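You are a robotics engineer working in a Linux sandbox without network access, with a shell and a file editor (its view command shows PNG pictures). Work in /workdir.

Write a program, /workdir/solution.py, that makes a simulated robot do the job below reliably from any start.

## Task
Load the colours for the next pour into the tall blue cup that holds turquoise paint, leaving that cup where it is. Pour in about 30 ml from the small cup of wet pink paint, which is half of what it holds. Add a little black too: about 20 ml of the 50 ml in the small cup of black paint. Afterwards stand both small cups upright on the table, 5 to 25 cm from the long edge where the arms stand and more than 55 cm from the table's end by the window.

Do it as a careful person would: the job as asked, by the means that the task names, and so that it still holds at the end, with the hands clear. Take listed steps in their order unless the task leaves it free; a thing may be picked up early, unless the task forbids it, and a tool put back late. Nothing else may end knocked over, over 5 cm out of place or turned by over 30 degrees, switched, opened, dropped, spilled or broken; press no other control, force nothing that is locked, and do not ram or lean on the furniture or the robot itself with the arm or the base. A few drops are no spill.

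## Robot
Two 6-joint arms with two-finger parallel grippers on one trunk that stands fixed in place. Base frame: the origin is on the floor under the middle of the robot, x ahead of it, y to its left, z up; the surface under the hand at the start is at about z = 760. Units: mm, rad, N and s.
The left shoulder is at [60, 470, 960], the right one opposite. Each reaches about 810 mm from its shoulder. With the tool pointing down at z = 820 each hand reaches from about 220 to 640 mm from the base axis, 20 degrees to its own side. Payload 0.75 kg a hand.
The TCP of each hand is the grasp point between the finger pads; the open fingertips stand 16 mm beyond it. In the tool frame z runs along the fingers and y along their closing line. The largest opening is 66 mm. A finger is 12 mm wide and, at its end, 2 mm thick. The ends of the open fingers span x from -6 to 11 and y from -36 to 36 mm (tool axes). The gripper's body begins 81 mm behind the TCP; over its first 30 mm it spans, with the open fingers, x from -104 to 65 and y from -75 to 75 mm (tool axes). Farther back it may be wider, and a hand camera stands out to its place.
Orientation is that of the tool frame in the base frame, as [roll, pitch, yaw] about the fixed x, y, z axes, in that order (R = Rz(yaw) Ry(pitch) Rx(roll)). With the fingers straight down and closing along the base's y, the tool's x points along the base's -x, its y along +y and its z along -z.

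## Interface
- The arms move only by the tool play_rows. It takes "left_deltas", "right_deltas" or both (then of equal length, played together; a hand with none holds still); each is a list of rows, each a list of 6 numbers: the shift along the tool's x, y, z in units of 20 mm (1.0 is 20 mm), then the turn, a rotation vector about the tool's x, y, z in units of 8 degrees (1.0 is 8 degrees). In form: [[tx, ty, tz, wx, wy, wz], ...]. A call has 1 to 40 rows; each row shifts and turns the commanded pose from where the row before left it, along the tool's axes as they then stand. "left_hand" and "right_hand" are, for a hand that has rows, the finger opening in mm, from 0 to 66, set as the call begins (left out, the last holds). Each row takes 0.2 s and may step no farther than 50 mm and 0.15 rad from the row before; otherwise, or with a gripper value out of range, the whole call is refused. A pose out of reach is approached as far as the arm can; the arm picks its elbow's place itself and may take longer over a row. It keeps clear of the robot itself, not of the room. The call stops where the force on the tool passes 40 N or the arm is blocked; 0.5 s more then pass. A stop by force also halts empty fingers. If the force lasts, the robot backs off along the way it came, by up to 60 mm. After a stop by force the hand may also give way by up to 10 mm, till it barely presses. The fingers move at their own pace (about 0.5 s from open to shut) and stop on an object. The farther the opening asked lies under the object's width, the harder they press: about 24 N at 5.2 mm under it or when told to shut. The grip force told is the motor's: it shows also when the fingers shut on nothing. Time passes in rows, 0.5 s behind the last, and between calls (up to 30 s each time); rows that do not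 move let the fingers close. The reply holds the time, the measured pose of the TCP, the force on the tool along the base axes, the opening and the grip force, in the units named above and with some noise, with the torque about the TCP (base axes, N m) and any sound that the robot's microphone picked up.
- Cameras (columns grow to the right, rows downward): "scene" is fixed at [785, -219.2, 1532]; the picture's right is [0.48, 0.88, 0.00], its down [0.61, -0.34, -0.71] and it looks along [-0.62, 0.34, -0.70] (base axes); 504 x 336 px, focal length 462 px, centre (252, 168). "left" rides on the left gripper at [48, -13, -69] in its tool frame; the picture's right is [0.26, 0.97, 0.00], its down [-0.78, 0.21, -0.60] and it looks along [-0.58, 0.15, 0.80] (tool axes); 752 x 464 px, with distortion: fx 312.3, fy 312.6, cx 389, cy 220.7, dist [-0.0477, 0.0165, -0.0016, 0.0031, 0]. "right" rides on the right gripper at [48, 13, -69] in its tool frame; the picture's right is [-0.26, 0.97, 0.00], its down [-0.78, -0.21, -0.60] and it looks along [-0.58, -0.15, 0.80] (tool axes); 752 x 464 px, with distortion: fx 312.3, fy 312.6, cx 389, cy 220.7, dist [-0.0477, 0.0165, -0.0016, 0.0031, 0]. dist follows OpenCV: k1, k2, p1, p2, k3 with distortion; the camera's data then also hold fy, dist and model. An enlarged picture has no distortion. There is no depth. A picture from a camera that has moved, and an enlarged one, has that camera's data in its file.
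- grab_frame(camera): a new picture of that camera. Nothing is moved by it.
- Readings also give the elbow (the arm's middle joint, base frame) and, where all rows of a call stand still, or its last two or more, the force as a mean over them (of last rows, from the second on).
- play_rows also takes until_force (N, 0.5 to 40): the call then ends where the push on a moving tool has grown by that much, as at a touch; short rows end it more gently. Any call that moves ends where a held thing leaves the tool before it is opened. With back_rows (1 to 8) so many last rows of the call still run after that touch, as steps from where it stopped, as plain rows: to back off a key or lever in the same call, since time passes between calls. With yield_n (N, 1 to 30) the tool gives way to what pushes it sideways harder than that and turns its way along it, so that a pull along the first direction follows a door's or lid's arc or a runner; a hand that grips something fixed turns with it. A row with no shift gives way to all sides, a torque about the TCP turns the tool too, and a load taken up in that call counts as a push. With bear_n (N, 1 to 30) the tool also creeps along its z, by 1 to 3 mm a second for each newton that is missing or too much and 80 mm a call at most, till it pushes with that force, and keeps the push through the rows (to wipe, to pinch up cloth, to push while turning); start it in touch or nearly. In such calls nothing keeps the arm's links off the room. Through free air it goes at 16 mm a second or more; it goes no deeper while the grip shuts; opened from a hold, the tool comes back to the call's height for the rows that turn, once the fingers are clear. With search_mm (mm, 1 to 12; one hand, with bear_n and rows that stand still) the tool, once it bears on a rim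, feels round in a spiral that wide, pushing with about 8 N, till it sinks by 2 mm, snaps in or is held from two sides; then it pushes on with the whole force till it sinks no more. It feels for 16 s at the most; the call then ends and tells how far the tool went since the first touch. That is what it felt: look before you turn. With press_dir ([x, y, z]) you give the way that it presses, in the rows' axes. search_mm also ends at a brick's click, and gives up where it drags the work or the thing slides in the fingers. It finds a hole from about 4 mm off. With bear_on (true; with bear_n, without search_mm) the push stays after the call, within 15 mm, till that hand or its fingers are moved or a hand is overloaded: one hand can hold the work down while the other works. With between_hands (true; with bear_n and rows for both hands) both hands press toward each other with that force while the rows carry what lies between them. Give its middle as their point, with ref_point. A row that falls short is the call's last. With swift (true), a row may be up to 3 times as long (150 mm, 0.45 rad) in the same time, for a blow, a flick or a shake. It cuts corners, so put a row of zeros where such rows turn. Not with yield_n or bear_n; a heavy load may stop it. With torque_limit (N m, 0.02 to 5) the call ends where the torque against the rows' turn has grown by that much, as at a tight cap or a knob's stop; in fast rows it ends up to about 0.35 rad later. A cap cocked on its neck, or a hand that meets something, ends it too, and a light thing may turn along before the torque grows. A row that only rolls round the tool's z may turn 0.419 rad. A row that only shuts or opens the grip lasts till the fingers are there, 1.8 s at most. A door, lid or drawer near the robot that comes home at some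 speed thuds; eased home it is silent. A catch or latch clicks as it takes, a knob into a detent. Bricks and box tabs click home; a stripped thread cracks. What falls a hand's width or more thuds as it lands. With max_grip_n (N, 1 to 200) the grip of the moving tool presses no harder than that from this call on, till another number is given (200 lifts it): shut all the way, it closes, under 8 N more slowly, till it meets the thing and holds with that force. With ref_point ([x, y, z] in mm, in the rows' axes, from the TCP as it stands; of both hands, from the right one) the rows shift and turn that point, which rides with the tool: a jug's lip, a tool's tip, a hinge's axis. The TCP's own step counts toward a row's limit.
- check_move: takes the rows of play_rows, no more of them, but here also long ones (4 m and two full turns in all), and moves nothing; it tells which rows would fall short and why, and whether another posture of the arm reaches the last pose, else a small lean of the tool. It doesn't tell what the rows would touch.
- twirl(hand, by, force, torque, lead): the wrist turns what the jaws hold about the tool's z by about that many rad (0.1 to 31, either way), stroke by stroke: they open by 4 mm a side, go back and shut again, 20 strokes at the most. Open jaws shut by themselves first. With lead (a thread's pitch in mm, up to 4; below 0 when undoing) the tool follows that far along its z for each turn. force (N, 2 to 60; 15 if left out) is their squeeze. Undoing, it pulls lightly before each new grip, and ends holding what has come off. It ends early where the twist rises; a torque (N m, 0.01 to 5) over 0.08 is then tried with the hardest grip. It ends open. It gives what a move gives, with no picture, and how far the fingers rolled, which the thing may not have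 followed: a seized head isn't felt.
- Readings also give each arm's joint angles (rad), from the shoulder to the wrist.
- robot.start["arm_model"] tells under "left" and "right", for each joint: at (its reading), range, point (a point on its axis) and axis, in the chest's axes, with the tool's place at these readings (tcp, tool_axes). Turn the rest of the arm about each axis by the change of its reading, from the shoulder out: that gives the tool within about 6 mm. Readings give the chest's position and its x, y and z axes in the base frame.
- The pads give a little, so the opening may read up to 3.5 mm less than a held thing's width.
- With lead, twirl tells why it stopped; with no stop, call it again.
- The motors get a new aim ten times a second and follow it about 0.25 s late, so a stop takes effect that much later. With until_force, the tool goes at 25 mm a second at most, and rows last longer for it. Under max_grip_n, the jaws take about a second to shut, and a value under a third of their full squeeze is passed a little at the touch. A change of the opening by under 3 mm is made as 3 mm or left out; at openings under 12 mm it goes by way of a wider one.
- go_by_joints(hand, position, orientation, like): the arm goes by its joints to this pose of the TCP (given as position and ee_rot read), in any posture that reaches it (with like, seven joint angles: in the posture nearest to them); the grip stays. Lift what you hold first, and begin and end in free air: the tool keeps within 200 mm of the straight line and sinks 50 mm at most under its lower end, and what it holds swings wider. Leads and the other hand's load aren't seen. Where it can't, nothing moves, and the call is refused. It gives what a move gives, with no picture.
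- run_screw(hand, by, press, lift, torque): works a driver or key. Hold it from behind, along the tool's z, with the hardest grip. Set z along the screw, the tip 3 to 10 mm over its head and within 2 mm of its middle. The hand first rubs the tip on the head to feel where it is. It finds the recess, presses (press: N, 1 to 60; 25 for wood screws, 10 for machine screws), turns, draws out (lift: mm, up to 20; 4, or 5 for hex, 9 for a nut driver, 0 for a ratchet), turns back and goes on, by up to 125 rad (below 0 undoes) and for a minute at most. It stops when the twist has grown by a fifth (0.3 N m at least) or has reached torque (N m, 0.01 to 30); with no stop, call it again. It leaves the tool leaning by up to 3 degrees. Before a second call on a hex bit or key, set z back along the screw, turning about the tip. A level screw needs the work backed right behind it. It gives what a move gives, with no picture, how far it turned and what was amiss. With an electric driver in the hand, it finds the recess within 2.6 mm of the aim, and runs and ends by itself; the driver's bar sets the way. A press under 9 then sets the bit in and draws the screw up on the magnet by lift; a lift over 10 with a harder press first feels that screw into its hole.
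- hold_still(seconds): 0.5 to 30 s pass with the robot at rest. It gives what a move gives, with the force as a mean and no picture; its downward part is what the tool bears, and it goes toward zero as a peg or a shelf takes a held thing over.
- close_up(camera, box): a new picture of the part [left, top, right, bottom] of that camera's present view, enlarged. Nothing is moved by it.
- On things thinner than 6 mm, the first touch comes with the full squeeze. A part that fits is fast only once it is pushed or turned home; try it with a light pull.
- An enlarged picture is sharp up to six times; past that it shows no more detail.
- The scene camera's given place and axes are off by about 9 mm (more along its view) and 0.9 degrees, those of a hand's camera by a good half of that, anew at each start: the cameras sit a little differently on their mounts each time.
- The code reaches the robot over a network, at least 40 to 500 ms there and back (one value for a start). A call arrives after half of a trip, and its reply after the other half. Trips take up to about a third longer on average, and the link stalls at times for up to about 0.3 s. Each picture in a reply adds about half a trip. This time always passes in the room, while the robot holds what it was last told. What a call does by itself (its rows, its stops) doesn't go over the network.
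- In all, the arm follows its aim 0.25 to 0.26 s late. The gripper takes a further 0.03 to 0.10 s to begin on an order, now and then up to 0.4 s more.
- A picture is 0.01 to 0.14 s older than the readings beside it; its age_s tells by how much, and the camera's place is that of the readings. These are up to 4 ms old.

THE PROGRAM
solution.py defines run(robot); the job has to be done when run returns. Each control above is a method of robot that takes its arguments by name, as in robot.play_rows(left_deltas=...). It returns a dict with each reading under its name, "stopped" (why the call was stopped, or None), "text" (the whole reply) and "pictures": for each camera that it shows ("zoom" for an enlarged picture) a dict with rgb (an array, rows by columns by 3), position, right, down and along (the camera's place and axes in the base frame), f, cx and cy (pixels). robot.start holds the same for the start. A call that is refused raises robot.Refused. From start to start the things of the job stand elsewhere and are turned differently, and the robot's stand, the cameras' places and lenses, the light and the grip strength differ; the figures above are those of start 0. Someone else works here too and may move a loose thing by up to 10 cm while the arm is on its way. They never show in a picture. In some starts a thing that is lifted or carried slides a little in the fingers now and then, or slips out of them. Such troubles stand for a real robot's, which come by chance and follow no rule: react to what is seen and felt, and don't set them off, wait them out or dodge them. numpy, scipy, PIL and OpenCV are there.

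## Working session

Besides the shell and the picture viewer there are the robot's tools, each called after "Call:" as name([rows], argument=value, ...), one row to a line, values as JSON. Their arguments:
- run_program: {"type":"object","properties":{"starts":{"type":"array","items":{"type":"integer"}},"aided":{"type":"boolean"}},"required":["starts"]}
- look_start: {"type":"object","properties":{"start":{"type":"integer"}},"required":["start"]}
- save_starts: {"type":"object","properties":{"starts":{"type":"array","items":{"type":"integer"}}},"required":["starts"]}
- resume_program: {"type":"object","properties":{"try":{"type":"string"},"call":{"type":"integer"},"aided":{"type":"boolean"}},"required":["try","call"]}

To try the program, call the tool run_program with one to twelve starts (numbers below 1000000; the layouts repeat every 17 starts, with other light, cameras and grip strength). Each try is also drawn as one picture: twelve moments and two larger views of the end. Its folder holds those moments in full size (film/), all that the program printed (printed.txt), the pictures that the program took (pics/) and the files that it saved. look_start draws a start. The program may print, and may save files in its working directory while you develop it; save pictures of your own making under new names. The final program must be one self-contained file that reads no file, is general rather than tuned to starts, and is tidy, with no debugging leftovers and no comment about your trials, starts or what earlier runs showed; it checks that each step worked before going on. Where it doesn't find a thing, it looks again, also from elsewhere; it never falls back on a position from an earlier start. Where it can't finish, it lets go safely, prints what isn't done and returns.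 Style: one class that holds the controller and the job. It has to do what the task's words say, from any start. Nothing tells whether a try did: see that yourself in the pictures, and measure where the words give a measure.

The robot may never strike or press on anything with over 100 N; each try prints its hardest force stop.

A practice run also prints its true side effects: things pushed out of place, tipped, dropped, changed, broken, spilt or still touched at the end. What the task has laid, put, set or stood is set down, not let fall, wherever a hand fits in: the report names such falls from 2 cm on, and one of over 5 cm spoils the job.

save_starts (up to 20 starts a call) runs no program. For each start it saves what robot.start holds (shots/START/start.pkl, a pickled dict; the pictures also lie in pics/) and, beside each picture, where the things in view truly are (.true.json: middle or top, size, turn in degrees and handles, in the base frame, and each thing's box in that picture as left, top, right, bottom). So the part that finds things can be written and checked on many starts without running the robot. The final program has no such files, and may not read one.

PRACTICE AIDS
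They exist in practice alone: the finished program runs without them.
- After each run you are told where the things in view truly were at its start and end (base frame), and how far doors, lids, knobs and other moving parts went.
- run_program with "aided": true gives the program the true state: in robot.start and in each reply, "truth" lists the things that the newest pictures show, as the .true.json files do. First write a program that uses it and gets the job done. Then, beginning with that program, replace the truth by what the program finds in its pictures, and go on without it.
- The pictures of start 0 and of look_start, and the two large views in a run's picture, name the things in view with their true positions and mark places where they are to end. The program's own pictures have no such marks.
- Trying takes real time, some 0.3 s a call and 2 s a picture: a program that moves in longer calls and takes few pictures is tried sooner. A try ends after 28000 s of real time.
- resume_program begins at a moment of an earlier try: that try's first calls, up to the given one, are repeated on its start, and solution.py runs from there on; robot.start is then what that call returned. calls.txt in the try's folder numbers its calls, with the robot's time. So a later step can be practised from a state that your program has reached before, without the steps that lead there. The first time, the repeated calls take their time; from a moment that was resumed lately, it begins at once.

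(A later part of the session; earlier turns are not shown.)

View /workdir/tmp/a.png

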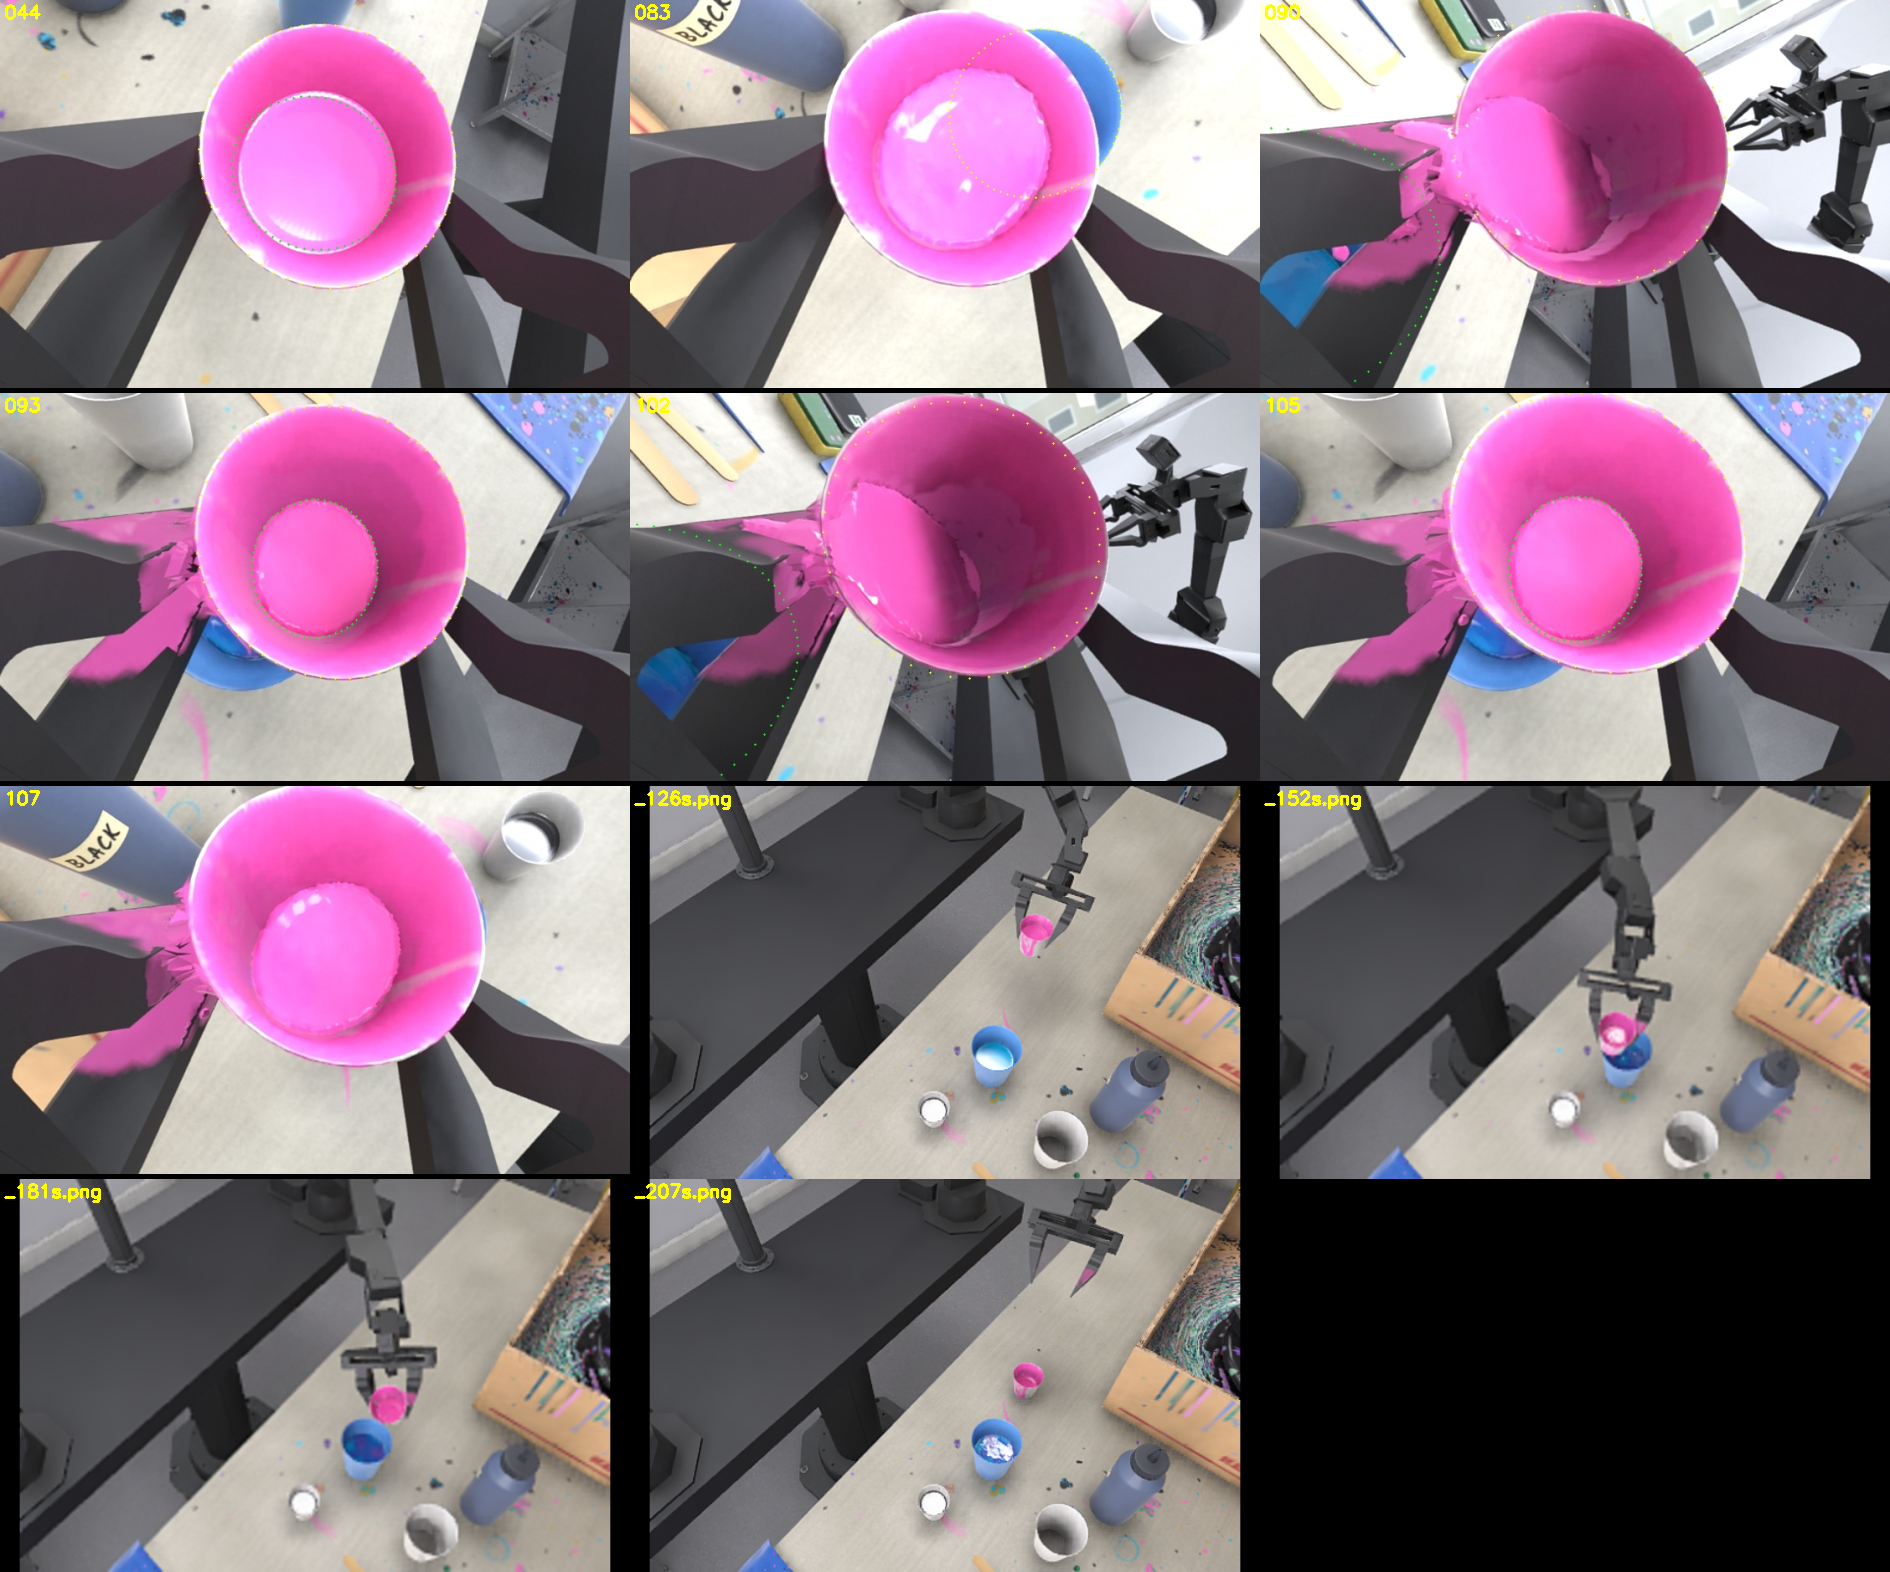

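```bash
cd /workdir; ls; ls dev runs | head -80; cat dev/p0_head.py dev/p1_arm.py
```

```text
dev
old
pics
runs
shots
solution.py
start0
tmp
dev:
__pycache__
build.sh
core.py
ed.py
exp.py
f.py
fric.py
gauge.py
harness.py
kin.py
m.py
p0_head.py
p1_arm.py
p2a_pic.py
p2b_cups.py
p2c_survey.py
p3_plan.py
p4_job.py
q.sh
vis.py

runs:
002_start1
003_start0
004_start0
005_start0
006_start0
007_start1
007_start11
007_start12
007_start13
007_start3
007_start6
007_start7
007_start9
008_start0
008_start1
008_start10
008_start11
008_start2
008_start3
008_start4
008_start5
008_start6
008_start7
008_start8
008_start9
009_start10
009_start11
009_start12
009_start13
009_start14
009_start15
009_start16
009_start2
009_start4
009_start5
009_start6
009_start9
010_start0
011_start0
011_start1
011_start3
011_start6
"""Pours measured amounts of pink and black paint into the tall blue cup.

Each small cup is gripped from the side with the hand camera above it, so that the camera
sees the paint's edge on the cup's wall. That edge tells how much has been poured.
"""
import itertools
from types import SimpleNamespace

import cv2
import numpy as np
from scipy.optimize import brentq, least_squares
from scipy.spatial.transform import Rotation

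UP = np.array([0.0, 0.0, 1.0])
TABLE_Z = 760.0

# Cups: outer radius at the rim, outer radius at the foot, height (mm).
CUPS = {"blue": (44.0, 31.0, 110.0), "pink": (31.0, 21.0, 60.0),
        "white": (41.0, 28.0, 95.0), "black": (28.0, 19.0, 55.0)}
WALL, FLOOR = 0.6, 1.0
AMOUNTS = {"pink": 30.0, "black": 20.0}    # ml to pour, in this order
FROM_EDGE = (50.0, 250.0)                  # where the small cups are to stand
FROM_END = 550.0

# The arm: link lengths, and the upper arm's lean at zero. Angles have the right arm's signs.
UPPER_ARM, FOREARM, WRIST, LEAN = 305.9, 300.0, 200.0, 0.1958
# How far a joint's command has to lead the joint before it moves down or up (rad),
# and what each mm of the wrist's reach adds to that at the shoulder.
LEADS = np.array([[-4, -2, -16, -6, -3, -4], [4, 8, 2, 6, 5, 5]]) / 1000
LEADS_BY_REACH = np.outer([-0.092, -0.026], np.eye(6)[1]) / 1000
STAND = np.array([[-220.0, -620.0, 770.0], [180.0, 620.0, 838.0]])    # the plate under the arms
CLUTTER_HEIGHT = 250.0
MAP_CORNER, MAP_CELL, MAP_SHAPE = np.array([-900.0, -100.0]), 5.0, (360, 180)    # along and across the table
LOOKOUT_Z = 1110.0
PANS = (0, 0.6, -0.6)
FIXED = False
SURE = 0.75                                # of a cup in a picture
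PARKED = np.array([220.0, 0.0, 150.0])    # from the shoulder

OPEN = 66.0
GRIP_FORCE = 10.0
GRIP_DEPTH = 21.0                          # of the pads under the rim
GRIP_PAST_MIDDLE = 2.0
PAD_MIDDLE = 4.5                           # of the fingers along the tool's x
CARRY_HEIGHT = 150.0                       # of a carried cup's foot over the table
LIP_PAST_MIDDLE = 3.0
POUR_GAP = 20.0                            # between the blue rim and what is over it
TILTS = np.radians([0, 10, 20, 30, 38, 46, 54, 62, 68])
# A lean that lets the hand's camera see the blue cup beside the held one.
PEEK_SIDE = {"left": np.radians(-50), "right": np.radians(50)}
PEEK_TILTS = np.radians([0, 12, 25])
MOVED = 35.0                               # a cup that far from where it was seen has been moved
CLOSE_ENOUGH = 2.0                         # ml


class PaintLoader:
    """Controller and job."""

    class Trouble(Exception):
        """A step didn't work."""

    def __init__(self, robot):
        self.robot = robot
        self.state = dict(robot.start)
        chest = np.array(self.state["chest position"])
        model = self.state["arm_model"]
        self.shoulder = {hand: chest + model[hand]["point"][1] for hand in model}
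        self.limits = np.array(model["right"]["range"])[[0, 1, 3, 4, 5, 6]].T
        self.command = {hand: self.reading(hand) for hand in model}
        self.level = {hand: np.eye(3) for hand in model}    # turns a hand's reading into its true axes
        self.mount = {hand: np.zeros(3) for hand in model}    # its camera's true place less the told one
        self.mount_sure = dict.fromkeys(model, 0.5)
        self.shift = np.zeros(3)    # brings what the scene camera sees to where the hands find it
        self.rims = {}              # cup: middle of its rim
        self.table = None           # its long edge, and the place of its end along that
        self.clutter = None         # distance to the tall things, on a grid over the table
        self.grip = None            # how a cup is held
        self.held_at_first = {}     # ml in a small cup before any pouring
        self.poured = dict.fromkeys(AMOUNTS, 0.0)

    # ------------------------------------------------------------------ geometry

    @staticmethod
    def turn(axis, angle):
        """Rotation matrices about the base's x (0), y (1) or z (2)."""
        angle = np.asarray(angle, float)
        vector = angle.reshape(-1, 1) * np.eye(3)[axis]
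        return Rotation.from_rotvec(vector).as_matrix().reshape(angle.shape + (3, 3))

    @staticmethod
    def heading(angle):
        angle = np.asarray(angle, float)
        return np.stack([np.cos(angle), np.sin(angle), np.zeros_like(angle)], -1)

    @staticmethod
    def yaw_of(frame):
        return np.arctan2(frame[1, 0], frame[0, 0])

    @staticmethod
    def unit(vector):
        return vector / (np.linalg.norm(vector, axis=-1, keepdims=True) + 1e-12)

    @staticmethod
    def grid(*axes):
        return np.stack(np.meshgrid(*axes, indexing="ij"), -1).reshape(-1, len(axes))

    def onto(self, a, b):
        """The smallest rotation that takes direction a to direction b."""
        cross = np.cross(a, b)
        angle = np.arctan2(np.linalg.norm(cross), a @ b)
        return Rotation.from_rotvec(self.unit(cross) * angle).as_matrix()

    def inverse(self, hand, places, axes, branch):
        """Joint angles for tool poses; branch is the sign of the wrist's bend."""
        reach = places - WRIST * axes[..., 2] - self.shoulder[hand]
        span = np.linalg.norm(reach, axis=-1)
        swing = np.arctan2(reach[..., 1], reach[..., 0])
        bend = np.arccos(np.clip((span**2 - UPPER_ARM**2 - FOREARM**2) / (2 * UPPER_ARM * FOREARM), -1, 1))
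        lean = (np.arctan2(np.hypot(reach[..., 0], reach[..., 1]), reach[..., 2])
                - np.arctan2(FOREARM * np.sin(bend), UPPER_ARM + FOREARM * np.cos(bend)))
        rest = np.swapaxes(self.turn(2, swing) @ self.turn(1, lean + bend), -1, -2) @ axes
        return np.stack([swing, lean - LEAN, bend + LEAN,
                         np.arctan2(branch * rest[..., 1, 2], branch * rest[..., 0, 2]),
                         branch * np.arccos(np.clip(rest[..., 2, 2], -1, 1)),
                         np.arctan2(branch * rest[..., 2, 1], -branch * rest[..., 2, 0])], -1)

    def forward(self, hand, q):
        """TCP, tool axes and elbow for joint angles."""
        swing = self.turn(2, q[..., 0])
        elbow = self.shoulder[hand] + UPPER_ARM * (swing @ self.turn(1, q[..., 1] + LEAN))[..., 2]
        forearm = swing @ self.turn(1, q[..., 1] + q[..., 2])
        axes = forearm @ self.turn(2, q[..., 3]) @ self.turn(1, q[..., 4]) @ self.turn(2, q[..., 5])
        return elbow + FOREARM * forearm[..., 2] + WRIST * axes[..., 2], axes, elbow

    @staticmethod
    def bore(kind, depth):
        """Inner radius of a cup at a depth under its rim."""
        top, foot, height = CUPS[kind]
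        return top - WALL - (top - foot) * depth / height

    def volume(self, kind, depth, tilt=0.0):
        """Millilitres in a cup whose axis meets the paint's surface that far under the rim."""
        bottom = CUPS[kind][2] - FLOOR
        layers = (np.arange(200) + 0.5) * bottom / 200
        radius = self.bore(kind, layers)
        dry = np.clip((depth - layers) / np.tan(max(tilt, 0.02)) / radius, -1, 1)
        return np.mean(radius**2 * (np.arccos(dry) - dry * np.sqrt(1 - dry**2))) * bottom / 1000

    def depth_of(self, kind, millilitres, tilt=0.0):
        return brentq(lambda depth: self.volume(kind, depth, tilt) - np.clip(millilitres, 1, 85), -200, 200)

    def tilt_keeping(self, kind, millilitres):
        """The tilt at which so much paint stays behind the lip."""
        lip = self.bore(kind, 0)
        return brentq(lambda tilt: self.volume(kind, lip * np.tan(tilt), tilt) - np.clip(millilitres, 3, 85), 0.03, 1.5)

    def shore(self, kind, depth, slope, count=96):
        """The paint's edge in the cup's frame. Its surface sinks by slope (x, y) for each mm from the axis."""
        top, foot, height = CUPS[kind]
        rays = self.heading(np.arange(count) * 2 * np.pi / count)
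        sink, depth = np.asarray(slope) @ rays[:, :2].T, np.asarray(depth)[..., None]
        deep = np.clip((depth + sink * self.bore(kind, 0)) / (1 + sink * (top - foot) / height), 0, height - FLOOR)
        radius = np.minimum(self.bore(kind, deep), (height - FLOOR - depth) / np.maximum(sink, 1e-3))
        return rays * radius[..., None] - deep[..., None] * UP

    # ------------------------------------------------------------------ the arms

    def act(self, name, **arguments):
        try:
            reply = getattr(self.robot, name)(**arguments)
        except self.robot.Refused as refusal:
            raise self.Trouble(f"{name} was refused: {refusal}") from None
        self.state.update(reply)
        return reply

    def reading(self, hand):
        return (np.array(self.state[hand + "_position"], float),
                Rotation.from_euler("xyz", self.state[hand + "_ee_rot"]).as_matrix())

    def pose(self, hand):
        place, axes = self.reading(hand)
        return place, self.level[hand] @ axes

    def branch(self, hand):
        return 1 if self.state[hand + "_joint angles"][5] >= 0 else -1

    @staticmethod
    def rows(start, places, axes):
        """The steps of play_rows that lead from a pose through these poses."""
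        places = np.concatenate([start[0][None], places])
        axes = np.concatenate([start[1][None], axes])
        back = np.swapaxes(axes[:-1], 1, 2)
        shifts = (back @ np.diff(places, axis=0)[..., None])[..., 0]
        turns = np.degrees(Rotation.from_matrix(back @ axes[1:]).as_rotvec())
        return np.hstack([shifts / 20, turns / 8]).tolist()

    def play(self, hand, rows, **options):
        for first in range(0, len(rows), 40):
            reply = self.act("play_rows", **{hand + "_deltas": rows[first:first + 40]}, **options)
            if reply["stopped"] or "out of reach" in reply["text"]:
                self.command[hand] = self.reading(hand)
                raise self.Trouble(f"the {hand} hand didn't get there: {reply['stopped'] or 'out of reach'}")

    def follow(self, hand, places, axes, speed=100.0, spin=25.0):
        """Moves through poses at so many mm and degrees a second, leading each joint by its friction."""
        here = self.reading(hand)
        places = np.concatenate([here[0][None], np.reshape(places, (-1, 3))])
        axes = np.concatenate([here[1][None], self.level[hand].T @ np.reshape(axes, (-1, 3, 3))])
        turns = Rotation.from_matrix(np.swapaxes(axes[:-1], 1, 2) @ axes[1:]).as_rotvec()
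        seconds = np.maximum(np.linalg.norm(np.diff(places, axis=0), axis=1) / speed,
                             np.degrees(np.linalg.norm(turns, axis=1)) / spin)
        seconds = np.concatenate([[0], np.cumsum(seconds + 1e-6)])
        count = int(np.ceil(seconds[-1] / 0.2)) + 1
        pace = np.minimum(np.minimum(np.arange(count), np.arange(count)[::-1]) + 1, 2)
        at = np.interp(np.cumsum(pace) / pace.sum() * seconds[-1], seconds, np.arange(len(seconds)))
        leg = np.minimum(at.astype(int), len(turns) - 1)
        part = (at - leg)[:, None]
        branch = self.branch(hand)
        wanted = self.inverse(hand, places[leg] + part * (places[leg + 1] - places[leg]),
                              axes[leg] @ Rotation.from_rotvec(part * turns[leg]).as_matrix(), branch)
        before = self.inverse(hand, *here, branch)
        lead = np.clip(self.inverse(hand, *self.command[hand], branch) - before, -0.08, 0.08)
        commands = []
        for q in wanted:
            down, up = LEADS + LEADS_BY_REACH * (UPPER_ARM * np.sin(q[1] + LEAN) + FOREARM * np.sin(q[1] + q[2]))
            needed = np.where(q > before, np.maximum(lead, up), np.minimum(lead, down))
            lead = lead + (needed - lead) * np.minimum(np.abs(q - before) / 0.004, 0.7)
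            commands.append(q + lead)
            before = q
        places, axes, _ = self.forward(hand, np.array(commands))
        rows = self.rows(self.command[hand], places, axes)
        self.command[hand] = (places[-1], axes[-1])
        self.play(hand, rows)

    def settle(self, hand, place, axes, within=3.0, tries=2):
        """Corrects what the soft joints have left over."""
        for _ in range(tries):
            here, facing = self.pose(hand)
            off = Rotation.from_matrix(facing.T @ axes).magnitude()
            if np.linalg.norm(here - place) < within and off < 0.01 * within:
                return
            self.follow(hand, place, axes, speed=40.0)

    def swing(self, hand, place, axes, branch=1, detour=True):
        """Takes an empty hand to a pose high over the table, in any posture."""
        self.level[hand] = np.eye(3)
        q = self.inverse(hand, place, axes, branch) * ([-1, 1, 1, -1, 1, -1] if hand == "left" else 1)
        try:
            reply = self.act("go_by_joints", hand=hand, position=place.tolist(), like=np.insert(q, 2, 0).tolist(),
                             orientation=Rotation.from_matrix(axes).as_euler("xyz").tolist())
        except self.Trouble:
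            if not detour:
                raise
            angles = [self.inverse(hand, *pose, 1)[0] for pose in (self.reading(hand), (place, axes))]
            midway = self.turn(2, np.mean(angles))
            self.swing(hand, self.shoulder[hand] + midway @ PARKED, midway @ self.turn(1, np.pi), detour=False)
            return self.swing(hand, place, axes, branch, detour=False)
        self.command[hand] = self.reading(hand) if reply["stopped"] else (place, axes)
        if reply["stopped"]:
            raise self.Trouble(f"the {hand} arm was stopped: {reply['stopped']}")

    def park(self, hand):
        place, axes = self.shoulder[hand] + PARKED, self.turn(1, np.pi)
        if np.linalg.norm(self.pose(hand)[0] - place) > 30:
            self.swing(hand, place, axes)

    def make_way(self, hand):
        for other in set(self.shoulder) - {hand}:
            self.park(other)

    def fingers(self, hand, opening, rows=4):
        self.play(hand, [[0.0] * 6] * rows, **{hand + "_hand": float(opening)}, max_grip_n=GRIP_FORCE)

    def wait(self, seconds):
        self.act("hold_still", seconds=float(seconds))
```

```bash
cd /workdir; cat dev/p2a_pic.py dev/p2b_cups.py
```

```text
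    # ------------------------------------------------------------------ pictures

    def view(self, picture, camera):
        """A picture with its camera, put where that has been found to be."""
        u, _, v = np.linalg.svd([picture["right"], picture["down"], picture["along"]])
        view = SimpleNamespace(image=np.asarray(picture["rgb"], np.float32), lens=picture.get("dist"),
                               focal=np.array([picture["f"], picture.get("fy", picture["f"])]),
                               centre=np.array([picture["cx"], picture["cy"]]) - 0.5,
                               place=np.array(picture["position"], float), axes=u @ v)
        if camera == "scene":
            view.place += self.shift
        else:
            place, axes = self.reading(camera)
            offset = view.place - place + axes @ self.mount[camera]
            view.place = place + self.level[camera] @ offset
            view.axes = view.axes @ self.level[camera].T
        return view

    def look(self, camera):
        picture = self.act("grab_frame", camera=camera)["pictures"][camera]
        if camera != "scene" and self.mount_sure[camera] < 0.95 and self.state[camera + "_width"] > OPEN - 1:
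            self.find_mount(camera, self.view(picture, camera))
        return self.view(picture, camera)

    def enlarge(self, camera, view, around, radius):
        """A closer picture of a ring that a view shows."""
        pixels = self.project(view, self.ring(around, radius))
        box = np.clip([pixels.min(0), pixels.max(0)], 0, view.image.shape[1::-1])
        reply = self.act("close_up", camera=camera, box=box.astype(int).ravel().tolist())
        return self.view(reply["pictures"]["zoom"], camera)

    def find_mount(self, hand, view):
        """Finds where a hand's camera truly sits from the outline of the open fingertips."""
        tip = np.array([[-0.7, 33, 16], [9.3, 33, 16], [9.3, 34.6, 16]])
        ends = np.array([[tip[0], [-5.5, 33, -9]], tip[:2], [tip[2], [14.35, 45.4, -9]]])
        ends = np.concatenate([ends, ends * [1, -1, 1]])
        place, axes = self.pose(hand)
        outline = place + np.linspace(ends[:, 0], ends[:, 1], 14, axis=1)[:, 1:-1] @ axes.T
        pixels = self.project(view, outline)
        out = self.unit(pixels[:, -1] - pixels[:, 0])[:, ::-1] * [1, -1]
        middles = np.repeat(pixels.reshape(2, -1, 2).mean(1), 3, 0)
        out = np.repeat(out * np.sign((out * (pixels.mean(1) - middles)).sum(1))[:, None], 12, 0)
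        light, offset = self.blur(view.image.max(-1), 1.0), np.zeros(3)
        for span, step, apart in ((12, 1.0, 3.0), (1.5, 0.25, 1.2)):
            offsets = offset + self.grid(*[np.arange(-span, span + 0.01, step)] * 3)
            pixels = self.project(view, outline.reshape(-1, 3) - offsets[:, None])
            outer, inner = self.sample(light, pixels + apart * out), self.sample(light, pixels - apart * out)
            contrast = np.clip((outer - inner) / (outer + inner + 10), -0.2, 0.5)
            best = contrast.mean(1).argmax()
            offset, sure = offsets[best], np.mean(contrast[best] > 0.08)
        if sure > self.mount_sure[hand]:
            self.mount[hand], self.mount_sure[hand] = self.mount[hand] + offset @ axes, sure

    @staticmethod
    def project(view, points):
        local = (points - view.place) @ view.axes.T
        x, y = np.moveaxis(local[..., :2] / np.maximum(local[..., 2:], 1e-3), -1, 0)
        if view.lens is not None:
            k1, k2, p1, p2, k3 = view.lens
            r = np.minimum(x * x + y * y, 4)
            x, y = x * k + 2 * p1 * x * y + p2 * (r + 2 * x * x), y * k + p1 * (r + 2 * y * y) + 2 * p2 * x * y
        return np.clip(view.centre + view.focal * np.stack([x, y], -1), -1e4, 1e4)

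    @staticmethod
    def within(view, pixels, margin=2):
        return ((pixels > margin) & (pixels < np.array(view.image.shape[1::-1]) - 1 - margin)).all(-1)

    @staticmethod
    def lookup(image, pixels):
        index = np.rint(pixels).astype(int)
        return image[np.clip(index[..., 1], 0, image.shape[0] - 1), np.clip(index[..., 0], 0, image.shape[1] - 1)]

    @staticmethod
    def sample(image, pixels):
        return cv2.remap(image, pixels.astype(np.float32), None, cv2.INTER_LINEAR, borderMode=cv2.BORDER_REPLICATE)

    @staticmethod
    def blur(image, sigma):
        return cv2.GaussianBlur(image, (0, 0), sigma)

    def ring(self, centres, radius, count=32):
        return np.asarray(centres)[..., None, :] + radius * self.heading(np.arange(count) * 2 * np.pi / count)

    def normals(self, loop):
        return self.unit(np.roll(loop, -1, -2) - np.roll(loop, 1, -2))[..., ::-1] * [1, -1]

    def edge_field(self, view, sigma, floor=2.0):
        """The direction of the picture's edges as a doubled angle, of length near 1 where they are clear."""
        smooth = self.blur(view.image, max(0.6, sigma / 2))
        gx, gy = cv2.Sobel(smooth, -1, 1, 0) / 8, cv2.Sobel(smooth, -1, 0, 1) / 8
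        tensor = self.blur(np.stack([gx * gx - gy * gy, 2 * gx * gy, gx * gx + gy * gy], -1).mean(2), sigma)
        return tensor[..., :2] / (tensor[..., 2:] + floor**2)

    def loop_score(self, view, field, loops):
        """How well each point of closed curves lies along an edge."""
        pixels = self.project(view, loops)
        nx, ny = np.moveaxis(self.normals(pixels), -1, 0)
        edge = self.lookup(field, pixels)
        return (edge[..., 0] * (nx * nx - ny * ny) + edge[..., 1] * 2 * nx * ny) * self.within(view, pixels)

    def edges_near(self, view, image, loop, reach):
        """The strongest edge across each point of a closed curve: its pixel, normal and weight.

        In an image of one channel only edges count that are brighter inside the curve.
        """
        pixels = self.project(view, loop)
        normals = self.normals(pixels)[:, None]
        steps = np.linspace(-reach, reach, 41)
        across = pixels[:, None] + normals * steps[:, None]
        along = normals[..., ::-1] * [1, -1]
        change = sum(self.sample(image, across + normals / 2 + k * along)
                     - self.sample(image, across - normals / 2 + k * along) for k in (-2, 0, 2)) / 3
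        strength = change if image.ndim == 2 else np.sqrt((change**2).mean(-1))
        best = (strength * np.exp(-0.5 * (steps / reach)**2)).argmax(1)
        each = np.arange(len(best))
        weight = np.clip(strength[each, best] / 3 - 0.3, 0, 1) * (best > 0) * (best < 40)
        return across[each, best], normals[:, 0], weight * self.within(view, pixels, reach)

    def fit_loops(self, view, images, loops, start, slack, reaches, first=None, usable=None):
        """Fits closed curves to the edges of an image each.

        Returns their parameters and, for each curve, the share of its visible part that lies on an edge.
        """
        values, curves = start, first or loops(start)
        for reach in reaches:
            edges = [self.edges_near(view, image, curve, reach) for image, curve in zip(images, curves)]
            found, normals, weight = map(np.array, zip(*edges))
            if usable is not None:
                weight = weight * self.lookup(usable, found)

            def misses(x):
                return ((self.project(view, np.array(loops(x))) - found) * normals).sum(-1)

            values = least_squares(lambda x: np.append(misses(x) * weight, (x - start) / slack), values,
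                                   loss="cauchy", f_scale=0.8, x_scale=slack, max_nfev=20).x
            curves = loops(values)
        hits = (np.abs(misses(values)) < 1.5) & (weight > 0.3)
        return values, hits.mean(1) / np.maximum(self.within(view, found).mean(1), 0.6)

    # ------------------------------------------------------------------ cups in pictures

    def tint(self, view, kind):
        """Where the picture has a cup's colour; the black paint's cup and the mixing cup are white."""
        r, g, b = np.moveaxis(self.blur(view.image, 0.8) + 4, -1, 0)
        pink = (r > 1.25 * g) & (b > 1.05 * g) & (r > b)
        blue = (b > 1.35 * r) & (g > 1.08 * r)
        return {"pink": pink, "blue": blue}.get(kind, ~pink & ~blue & (r < 1.4 * b)).astype(np.float32)

    def spot(self, view, kind, around, span):
        """The likeliest rim of a standing cup within a span of a place: how sure it is (0 to 1), and its middle."""
        top, foot, height = CUPS[kind]
        step = max(top / 14, span / 250)
        middles = around + self.grid(*[np.arange(-span, span + 1, step)] * 2, [0])
        middles = middles[self.within(view, self.project(view, middles))]
        if self.table is not None:
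            middles = middles[np.abs(self.on_table(middles)[:, 1] - 230) < 260]
        for other in set(self.rims) - {kind}:
            sight, rim = self.unit(middles - view.place), self.rims[other]
            middles = middles[np.linalg.norm(np.cross(sight, rim - view.place), axis=1) > 0.8 * CUPS[other][0]]
        tint = self.tint(view, kind)
        fill = self.lookup(tint, self.project(view, self.ring(middles, 0.8 * top, 8))).mean(-1)
        middles = middles[fill > 0.3]
        if not len(middles):
            return 0.0, around
        pixel = np.linalg.norm(middles.mean(0) - view.place) / view.focal[0]
        field = self.edge_field(view, max(0.7, 0.4 * step / pixel), 1.5)
        middles = middles[np.argsort(-self.loop_score(view, field, self.ring(middles, top)).mean(-1))[:300]]
        sight = self.unit(middles - view.place)
        middles = np.concatenate([middles + sight * farther for farther in (-16, -8, 0, 8, 16)])
        rim = self.loop_score(view, field, self.ring(middles, top)).mean(-1)
        fill = self.lookup(tint, self.project(view, self.ring(middles, 0.8 * top, 16))).mean(-1)
        beyond = self.project(view, self.ring(middles, 1.5 * top, 16))
        if kind in ("pink", "blue"):
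            score = 0.6 * rim + 0.4 * (fill - 0.5 * self.lookup(tint, beyond).mean(-1))
        else:
            bare = self.bare(view, self.front_strip())
            score = 0.55 * rim + 0.25 * self.lookup(bare, beyond).mean(-1) + 0.3 * self.contents(view, field, kind, middles) - 0.3 * (1 - fill)
        sight = middles[score.argmax()] - view.place
        return score.max(), view.place + sight * (around[2] - view.place[2]) / sight[2]

    def contents(self, view, field, kind, middles):
        """How clearly the paint's edge, or an empty cup's floor, shows through these rims."""
        top, _, height = CUPS[kind]
        best = np.zeros(len(middles))
        for depth in np.arange(0.25, 0.8, 0.03) * height if kind == "black" else [height]:
            loops = self.ring(middles - depth * UP, self.bore(kind, depth))
            share = depth / (view.place[2] - loops[..., 2:])
            shown = np.linalg.norm(loops + share * (view.place - loops) - middles[:, None], axis=-1) < 0.85 * top
            best = np.maximum(best, (self.loop_score(view, field, loops) * shown).sum(1) / np.maximum(shown.sum(1), 10))
        return best

    def fit_rim(self, view, kind, rim, frame, span):
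        """Finds a rim near where it is expected: its middle, how oval it is, and the share of it that was seen."""
        radius = CUPS[kind][0] - WALL / 2
        pixel = np.linalg.norm(rim - view.place) / view.focal[0]
        step = max(span / 11, pixel)
        shifts = self.grid(*[np.arange(-span, span + 0.1, step)] * 2, np.arange(-16, 16.1, 2)) @ frame.T
        loops = (rim + shifts)[:, None] + self.ring(np.zeros(3), radius) @ frame.T
        score = self.loop_score(view, self.edge_field(view, max(1, 0.5 * step / pixel)), loops).mean(-1)
        circle = self.ring(np.zeros(3), radius, 96)
        reaches = np.maximum(np.array([1.5, 0.8, 0.3]) * step / pixel, [4, 3, 2])
        smooth, fits = self.blur(view.image, 1.0), []
        for _ in range(4):
            shift = shifts[score.argmax()]
            score[np.linalg.norm(shifts - shift, axis=1) < 2.1 * step] = -1
            values, hits = self.fit_loops(view, [smooth], lambda x: [x[:3] + circle * [1 + x[3], 1 - x[3], 1] @ frame.T],
                                          np.append(rim + shift, 0), np.array([5, 5, 5, 0.02]), reaches)
            fits.append((values[:3], values[3], hits[0]))
        return max(fits, key=lambda fit: fit[2])

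    def paint_shade(self, view, kind):
        """The picture as one channel that is brighter on the paint than on the wall, with the glints taken out."""
        if kind == "pink":
            shade = np.log(np.maximum(view.image[..., 0] - 0.18 * view.image[..., 1], 20))
        else:
            disc = cv2.getStructuringElement(cv2.MORPH_ELLIPSE, (13, 13))
            shade = -np.log(cv2.morphologyEx(self.blur(view.image.mean(-1), 0.7), cv2.MORPH_OPEN, disc) + 20)
        return self.blur(100 * shade, 1.0)

    @staticmethod
    def leaning(lean):
        return Rotation.from_rotvec([*lean, 0]).as_matrix()

    def read_cup(self, view, kind, rim, frame, span, standing):
        """A small cup from close above: its rim's middle, its frame and its millilitres; None if it isn't there.

        The paint in a standing cup is square to the cup's axis; in a held one it is level.
        """
        rim, oval, seen = self.fit_rim(view, kind, rim, frame, span)
        if seen < 0.4:
            return None
        top, _, height = CUPS[kind]
        circle = self.ring(np.zeros(3), top - WALL / 2, 128)

        def loops(x):
            axes = self.leaning(x[3:5]) @ frame
            edge = self.shore(kind, x[5], [0, 0] if standing else axes[2, :2] / axes[2, 2], 128)
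            return [x[:3] + curve * [1 + squeeze, 1 - squeeze, 1] @ axes.T for curve, squeeze in zip((circle, edge), x[6:])]

        shade = self.paint_shade(view, kind)
        rise = np.stack([cv2.Sobel(shade, -1, 1, 0), cv2.Sobel(shade, -1, 0, 1)], -1) / 8
        step = 1.5 * np.linalg.norm(rim - height / 2 * UP - view.place) / view.focal[0]
        shifts = self.grid(*[np.arange(-5, 5.01, step)] * 2, [0])
        options = []
        for depth, squeeze in self.grid(np.arange(0.2 * height, 0.9 * height, 1.5 * step), [0] if standing else [0, 0.025, 0.05, 0.075]):
            edge = loops(np.array([*rim, 0, 0, depth, oval, squeeze]))[1]
            pixels = self.project(view, edge[::2])
            moves = self.project(view, edge.mean(0) + shifts) - self.project(view, edge.mean(0))
            score = np.tanh((self.lookup(rise, pixels + moves[:, None]) * self.normals(pixels)).sum(-1) / 6).mean(-1)
            options.append((score.max(), depth, squeeze, edge + shifts[score.argmax()]))
        clear, depth, squeeze, edge = max(options, key=lambda option: option[0])
        start = np.array([*rim, 0, 0, depth, oval, squeeze])
        values, hits = self.fit_loops(view, [self.blur(view.image, 1.0), shade], loops, start,
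                                      np.array([5, 5, 5, 0.1, 0.1, 3, 0.02, 0.02]), (4, 3, 2.5), [loops(start)[0], edge])
        axes = self.leaning(values[3:5]) @ frame
        self.debug = loops(values), [o[:2] for o in options], hits, values
        return SimpleNamespace(rim=values[:3], frame=axes, sure=clear,
                               paint=self.volume(kind, values[5], 0 if standing else np.arccos(min(axes[2, 2], 1))))

    def held(self, grip):
        """The held cup's rim and frame, by the hand's reading."""
        place, axes = self.pose(grip.hand)
        frame = axes @ grip.axes.T
        return place - frame @ grip.place, frame

    def blue_beside(self, grip, view):
        """The blue cup's rim from the arc that shows beside the held cup, or None."""
        rim, frame = self.held(grip)
        free = np.ones(view.image.shape[:2], np.uint8)
        cv2.fillPoly(free, [np.int32(self.project(view, rim + self.ring(np.zeros(3), CUPS[grip.kind][0] + 1.5) @ frame.T))], 0)
        tint, radius = self.tint(view, "blue"), CUPS["blue"][0]
        middles = self.rims["blue"] + self.grid(*[np.arange(-120, 121, 2.5)] * 2, [0])
        inner, outer = (self.project(view, self.ring(middles, radius + off, 72)) for off in (-3, 3))
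        shown = self.within(view, inner) & self.within(view, outer) & self.lookup(free, inner) & self.lookup(free, outer)
        arc = ((self.lookup(tint, inner) - self.lookup(tint, outer)) * shown).mean(-1)
        values, hits = self.fit_loops(view, [self.blur(view.image, 1.0)], lambda x: [self.ring(x, radius, 144)],
                                      middles[arc.argmax()], np.array([5, 5, 1.5]), (6, 4, 2), usable=free)
        self.log("arc", arc.max(), hits[0])
        return values if min(arc.max(), hits[0]) > 0.15 else None
```

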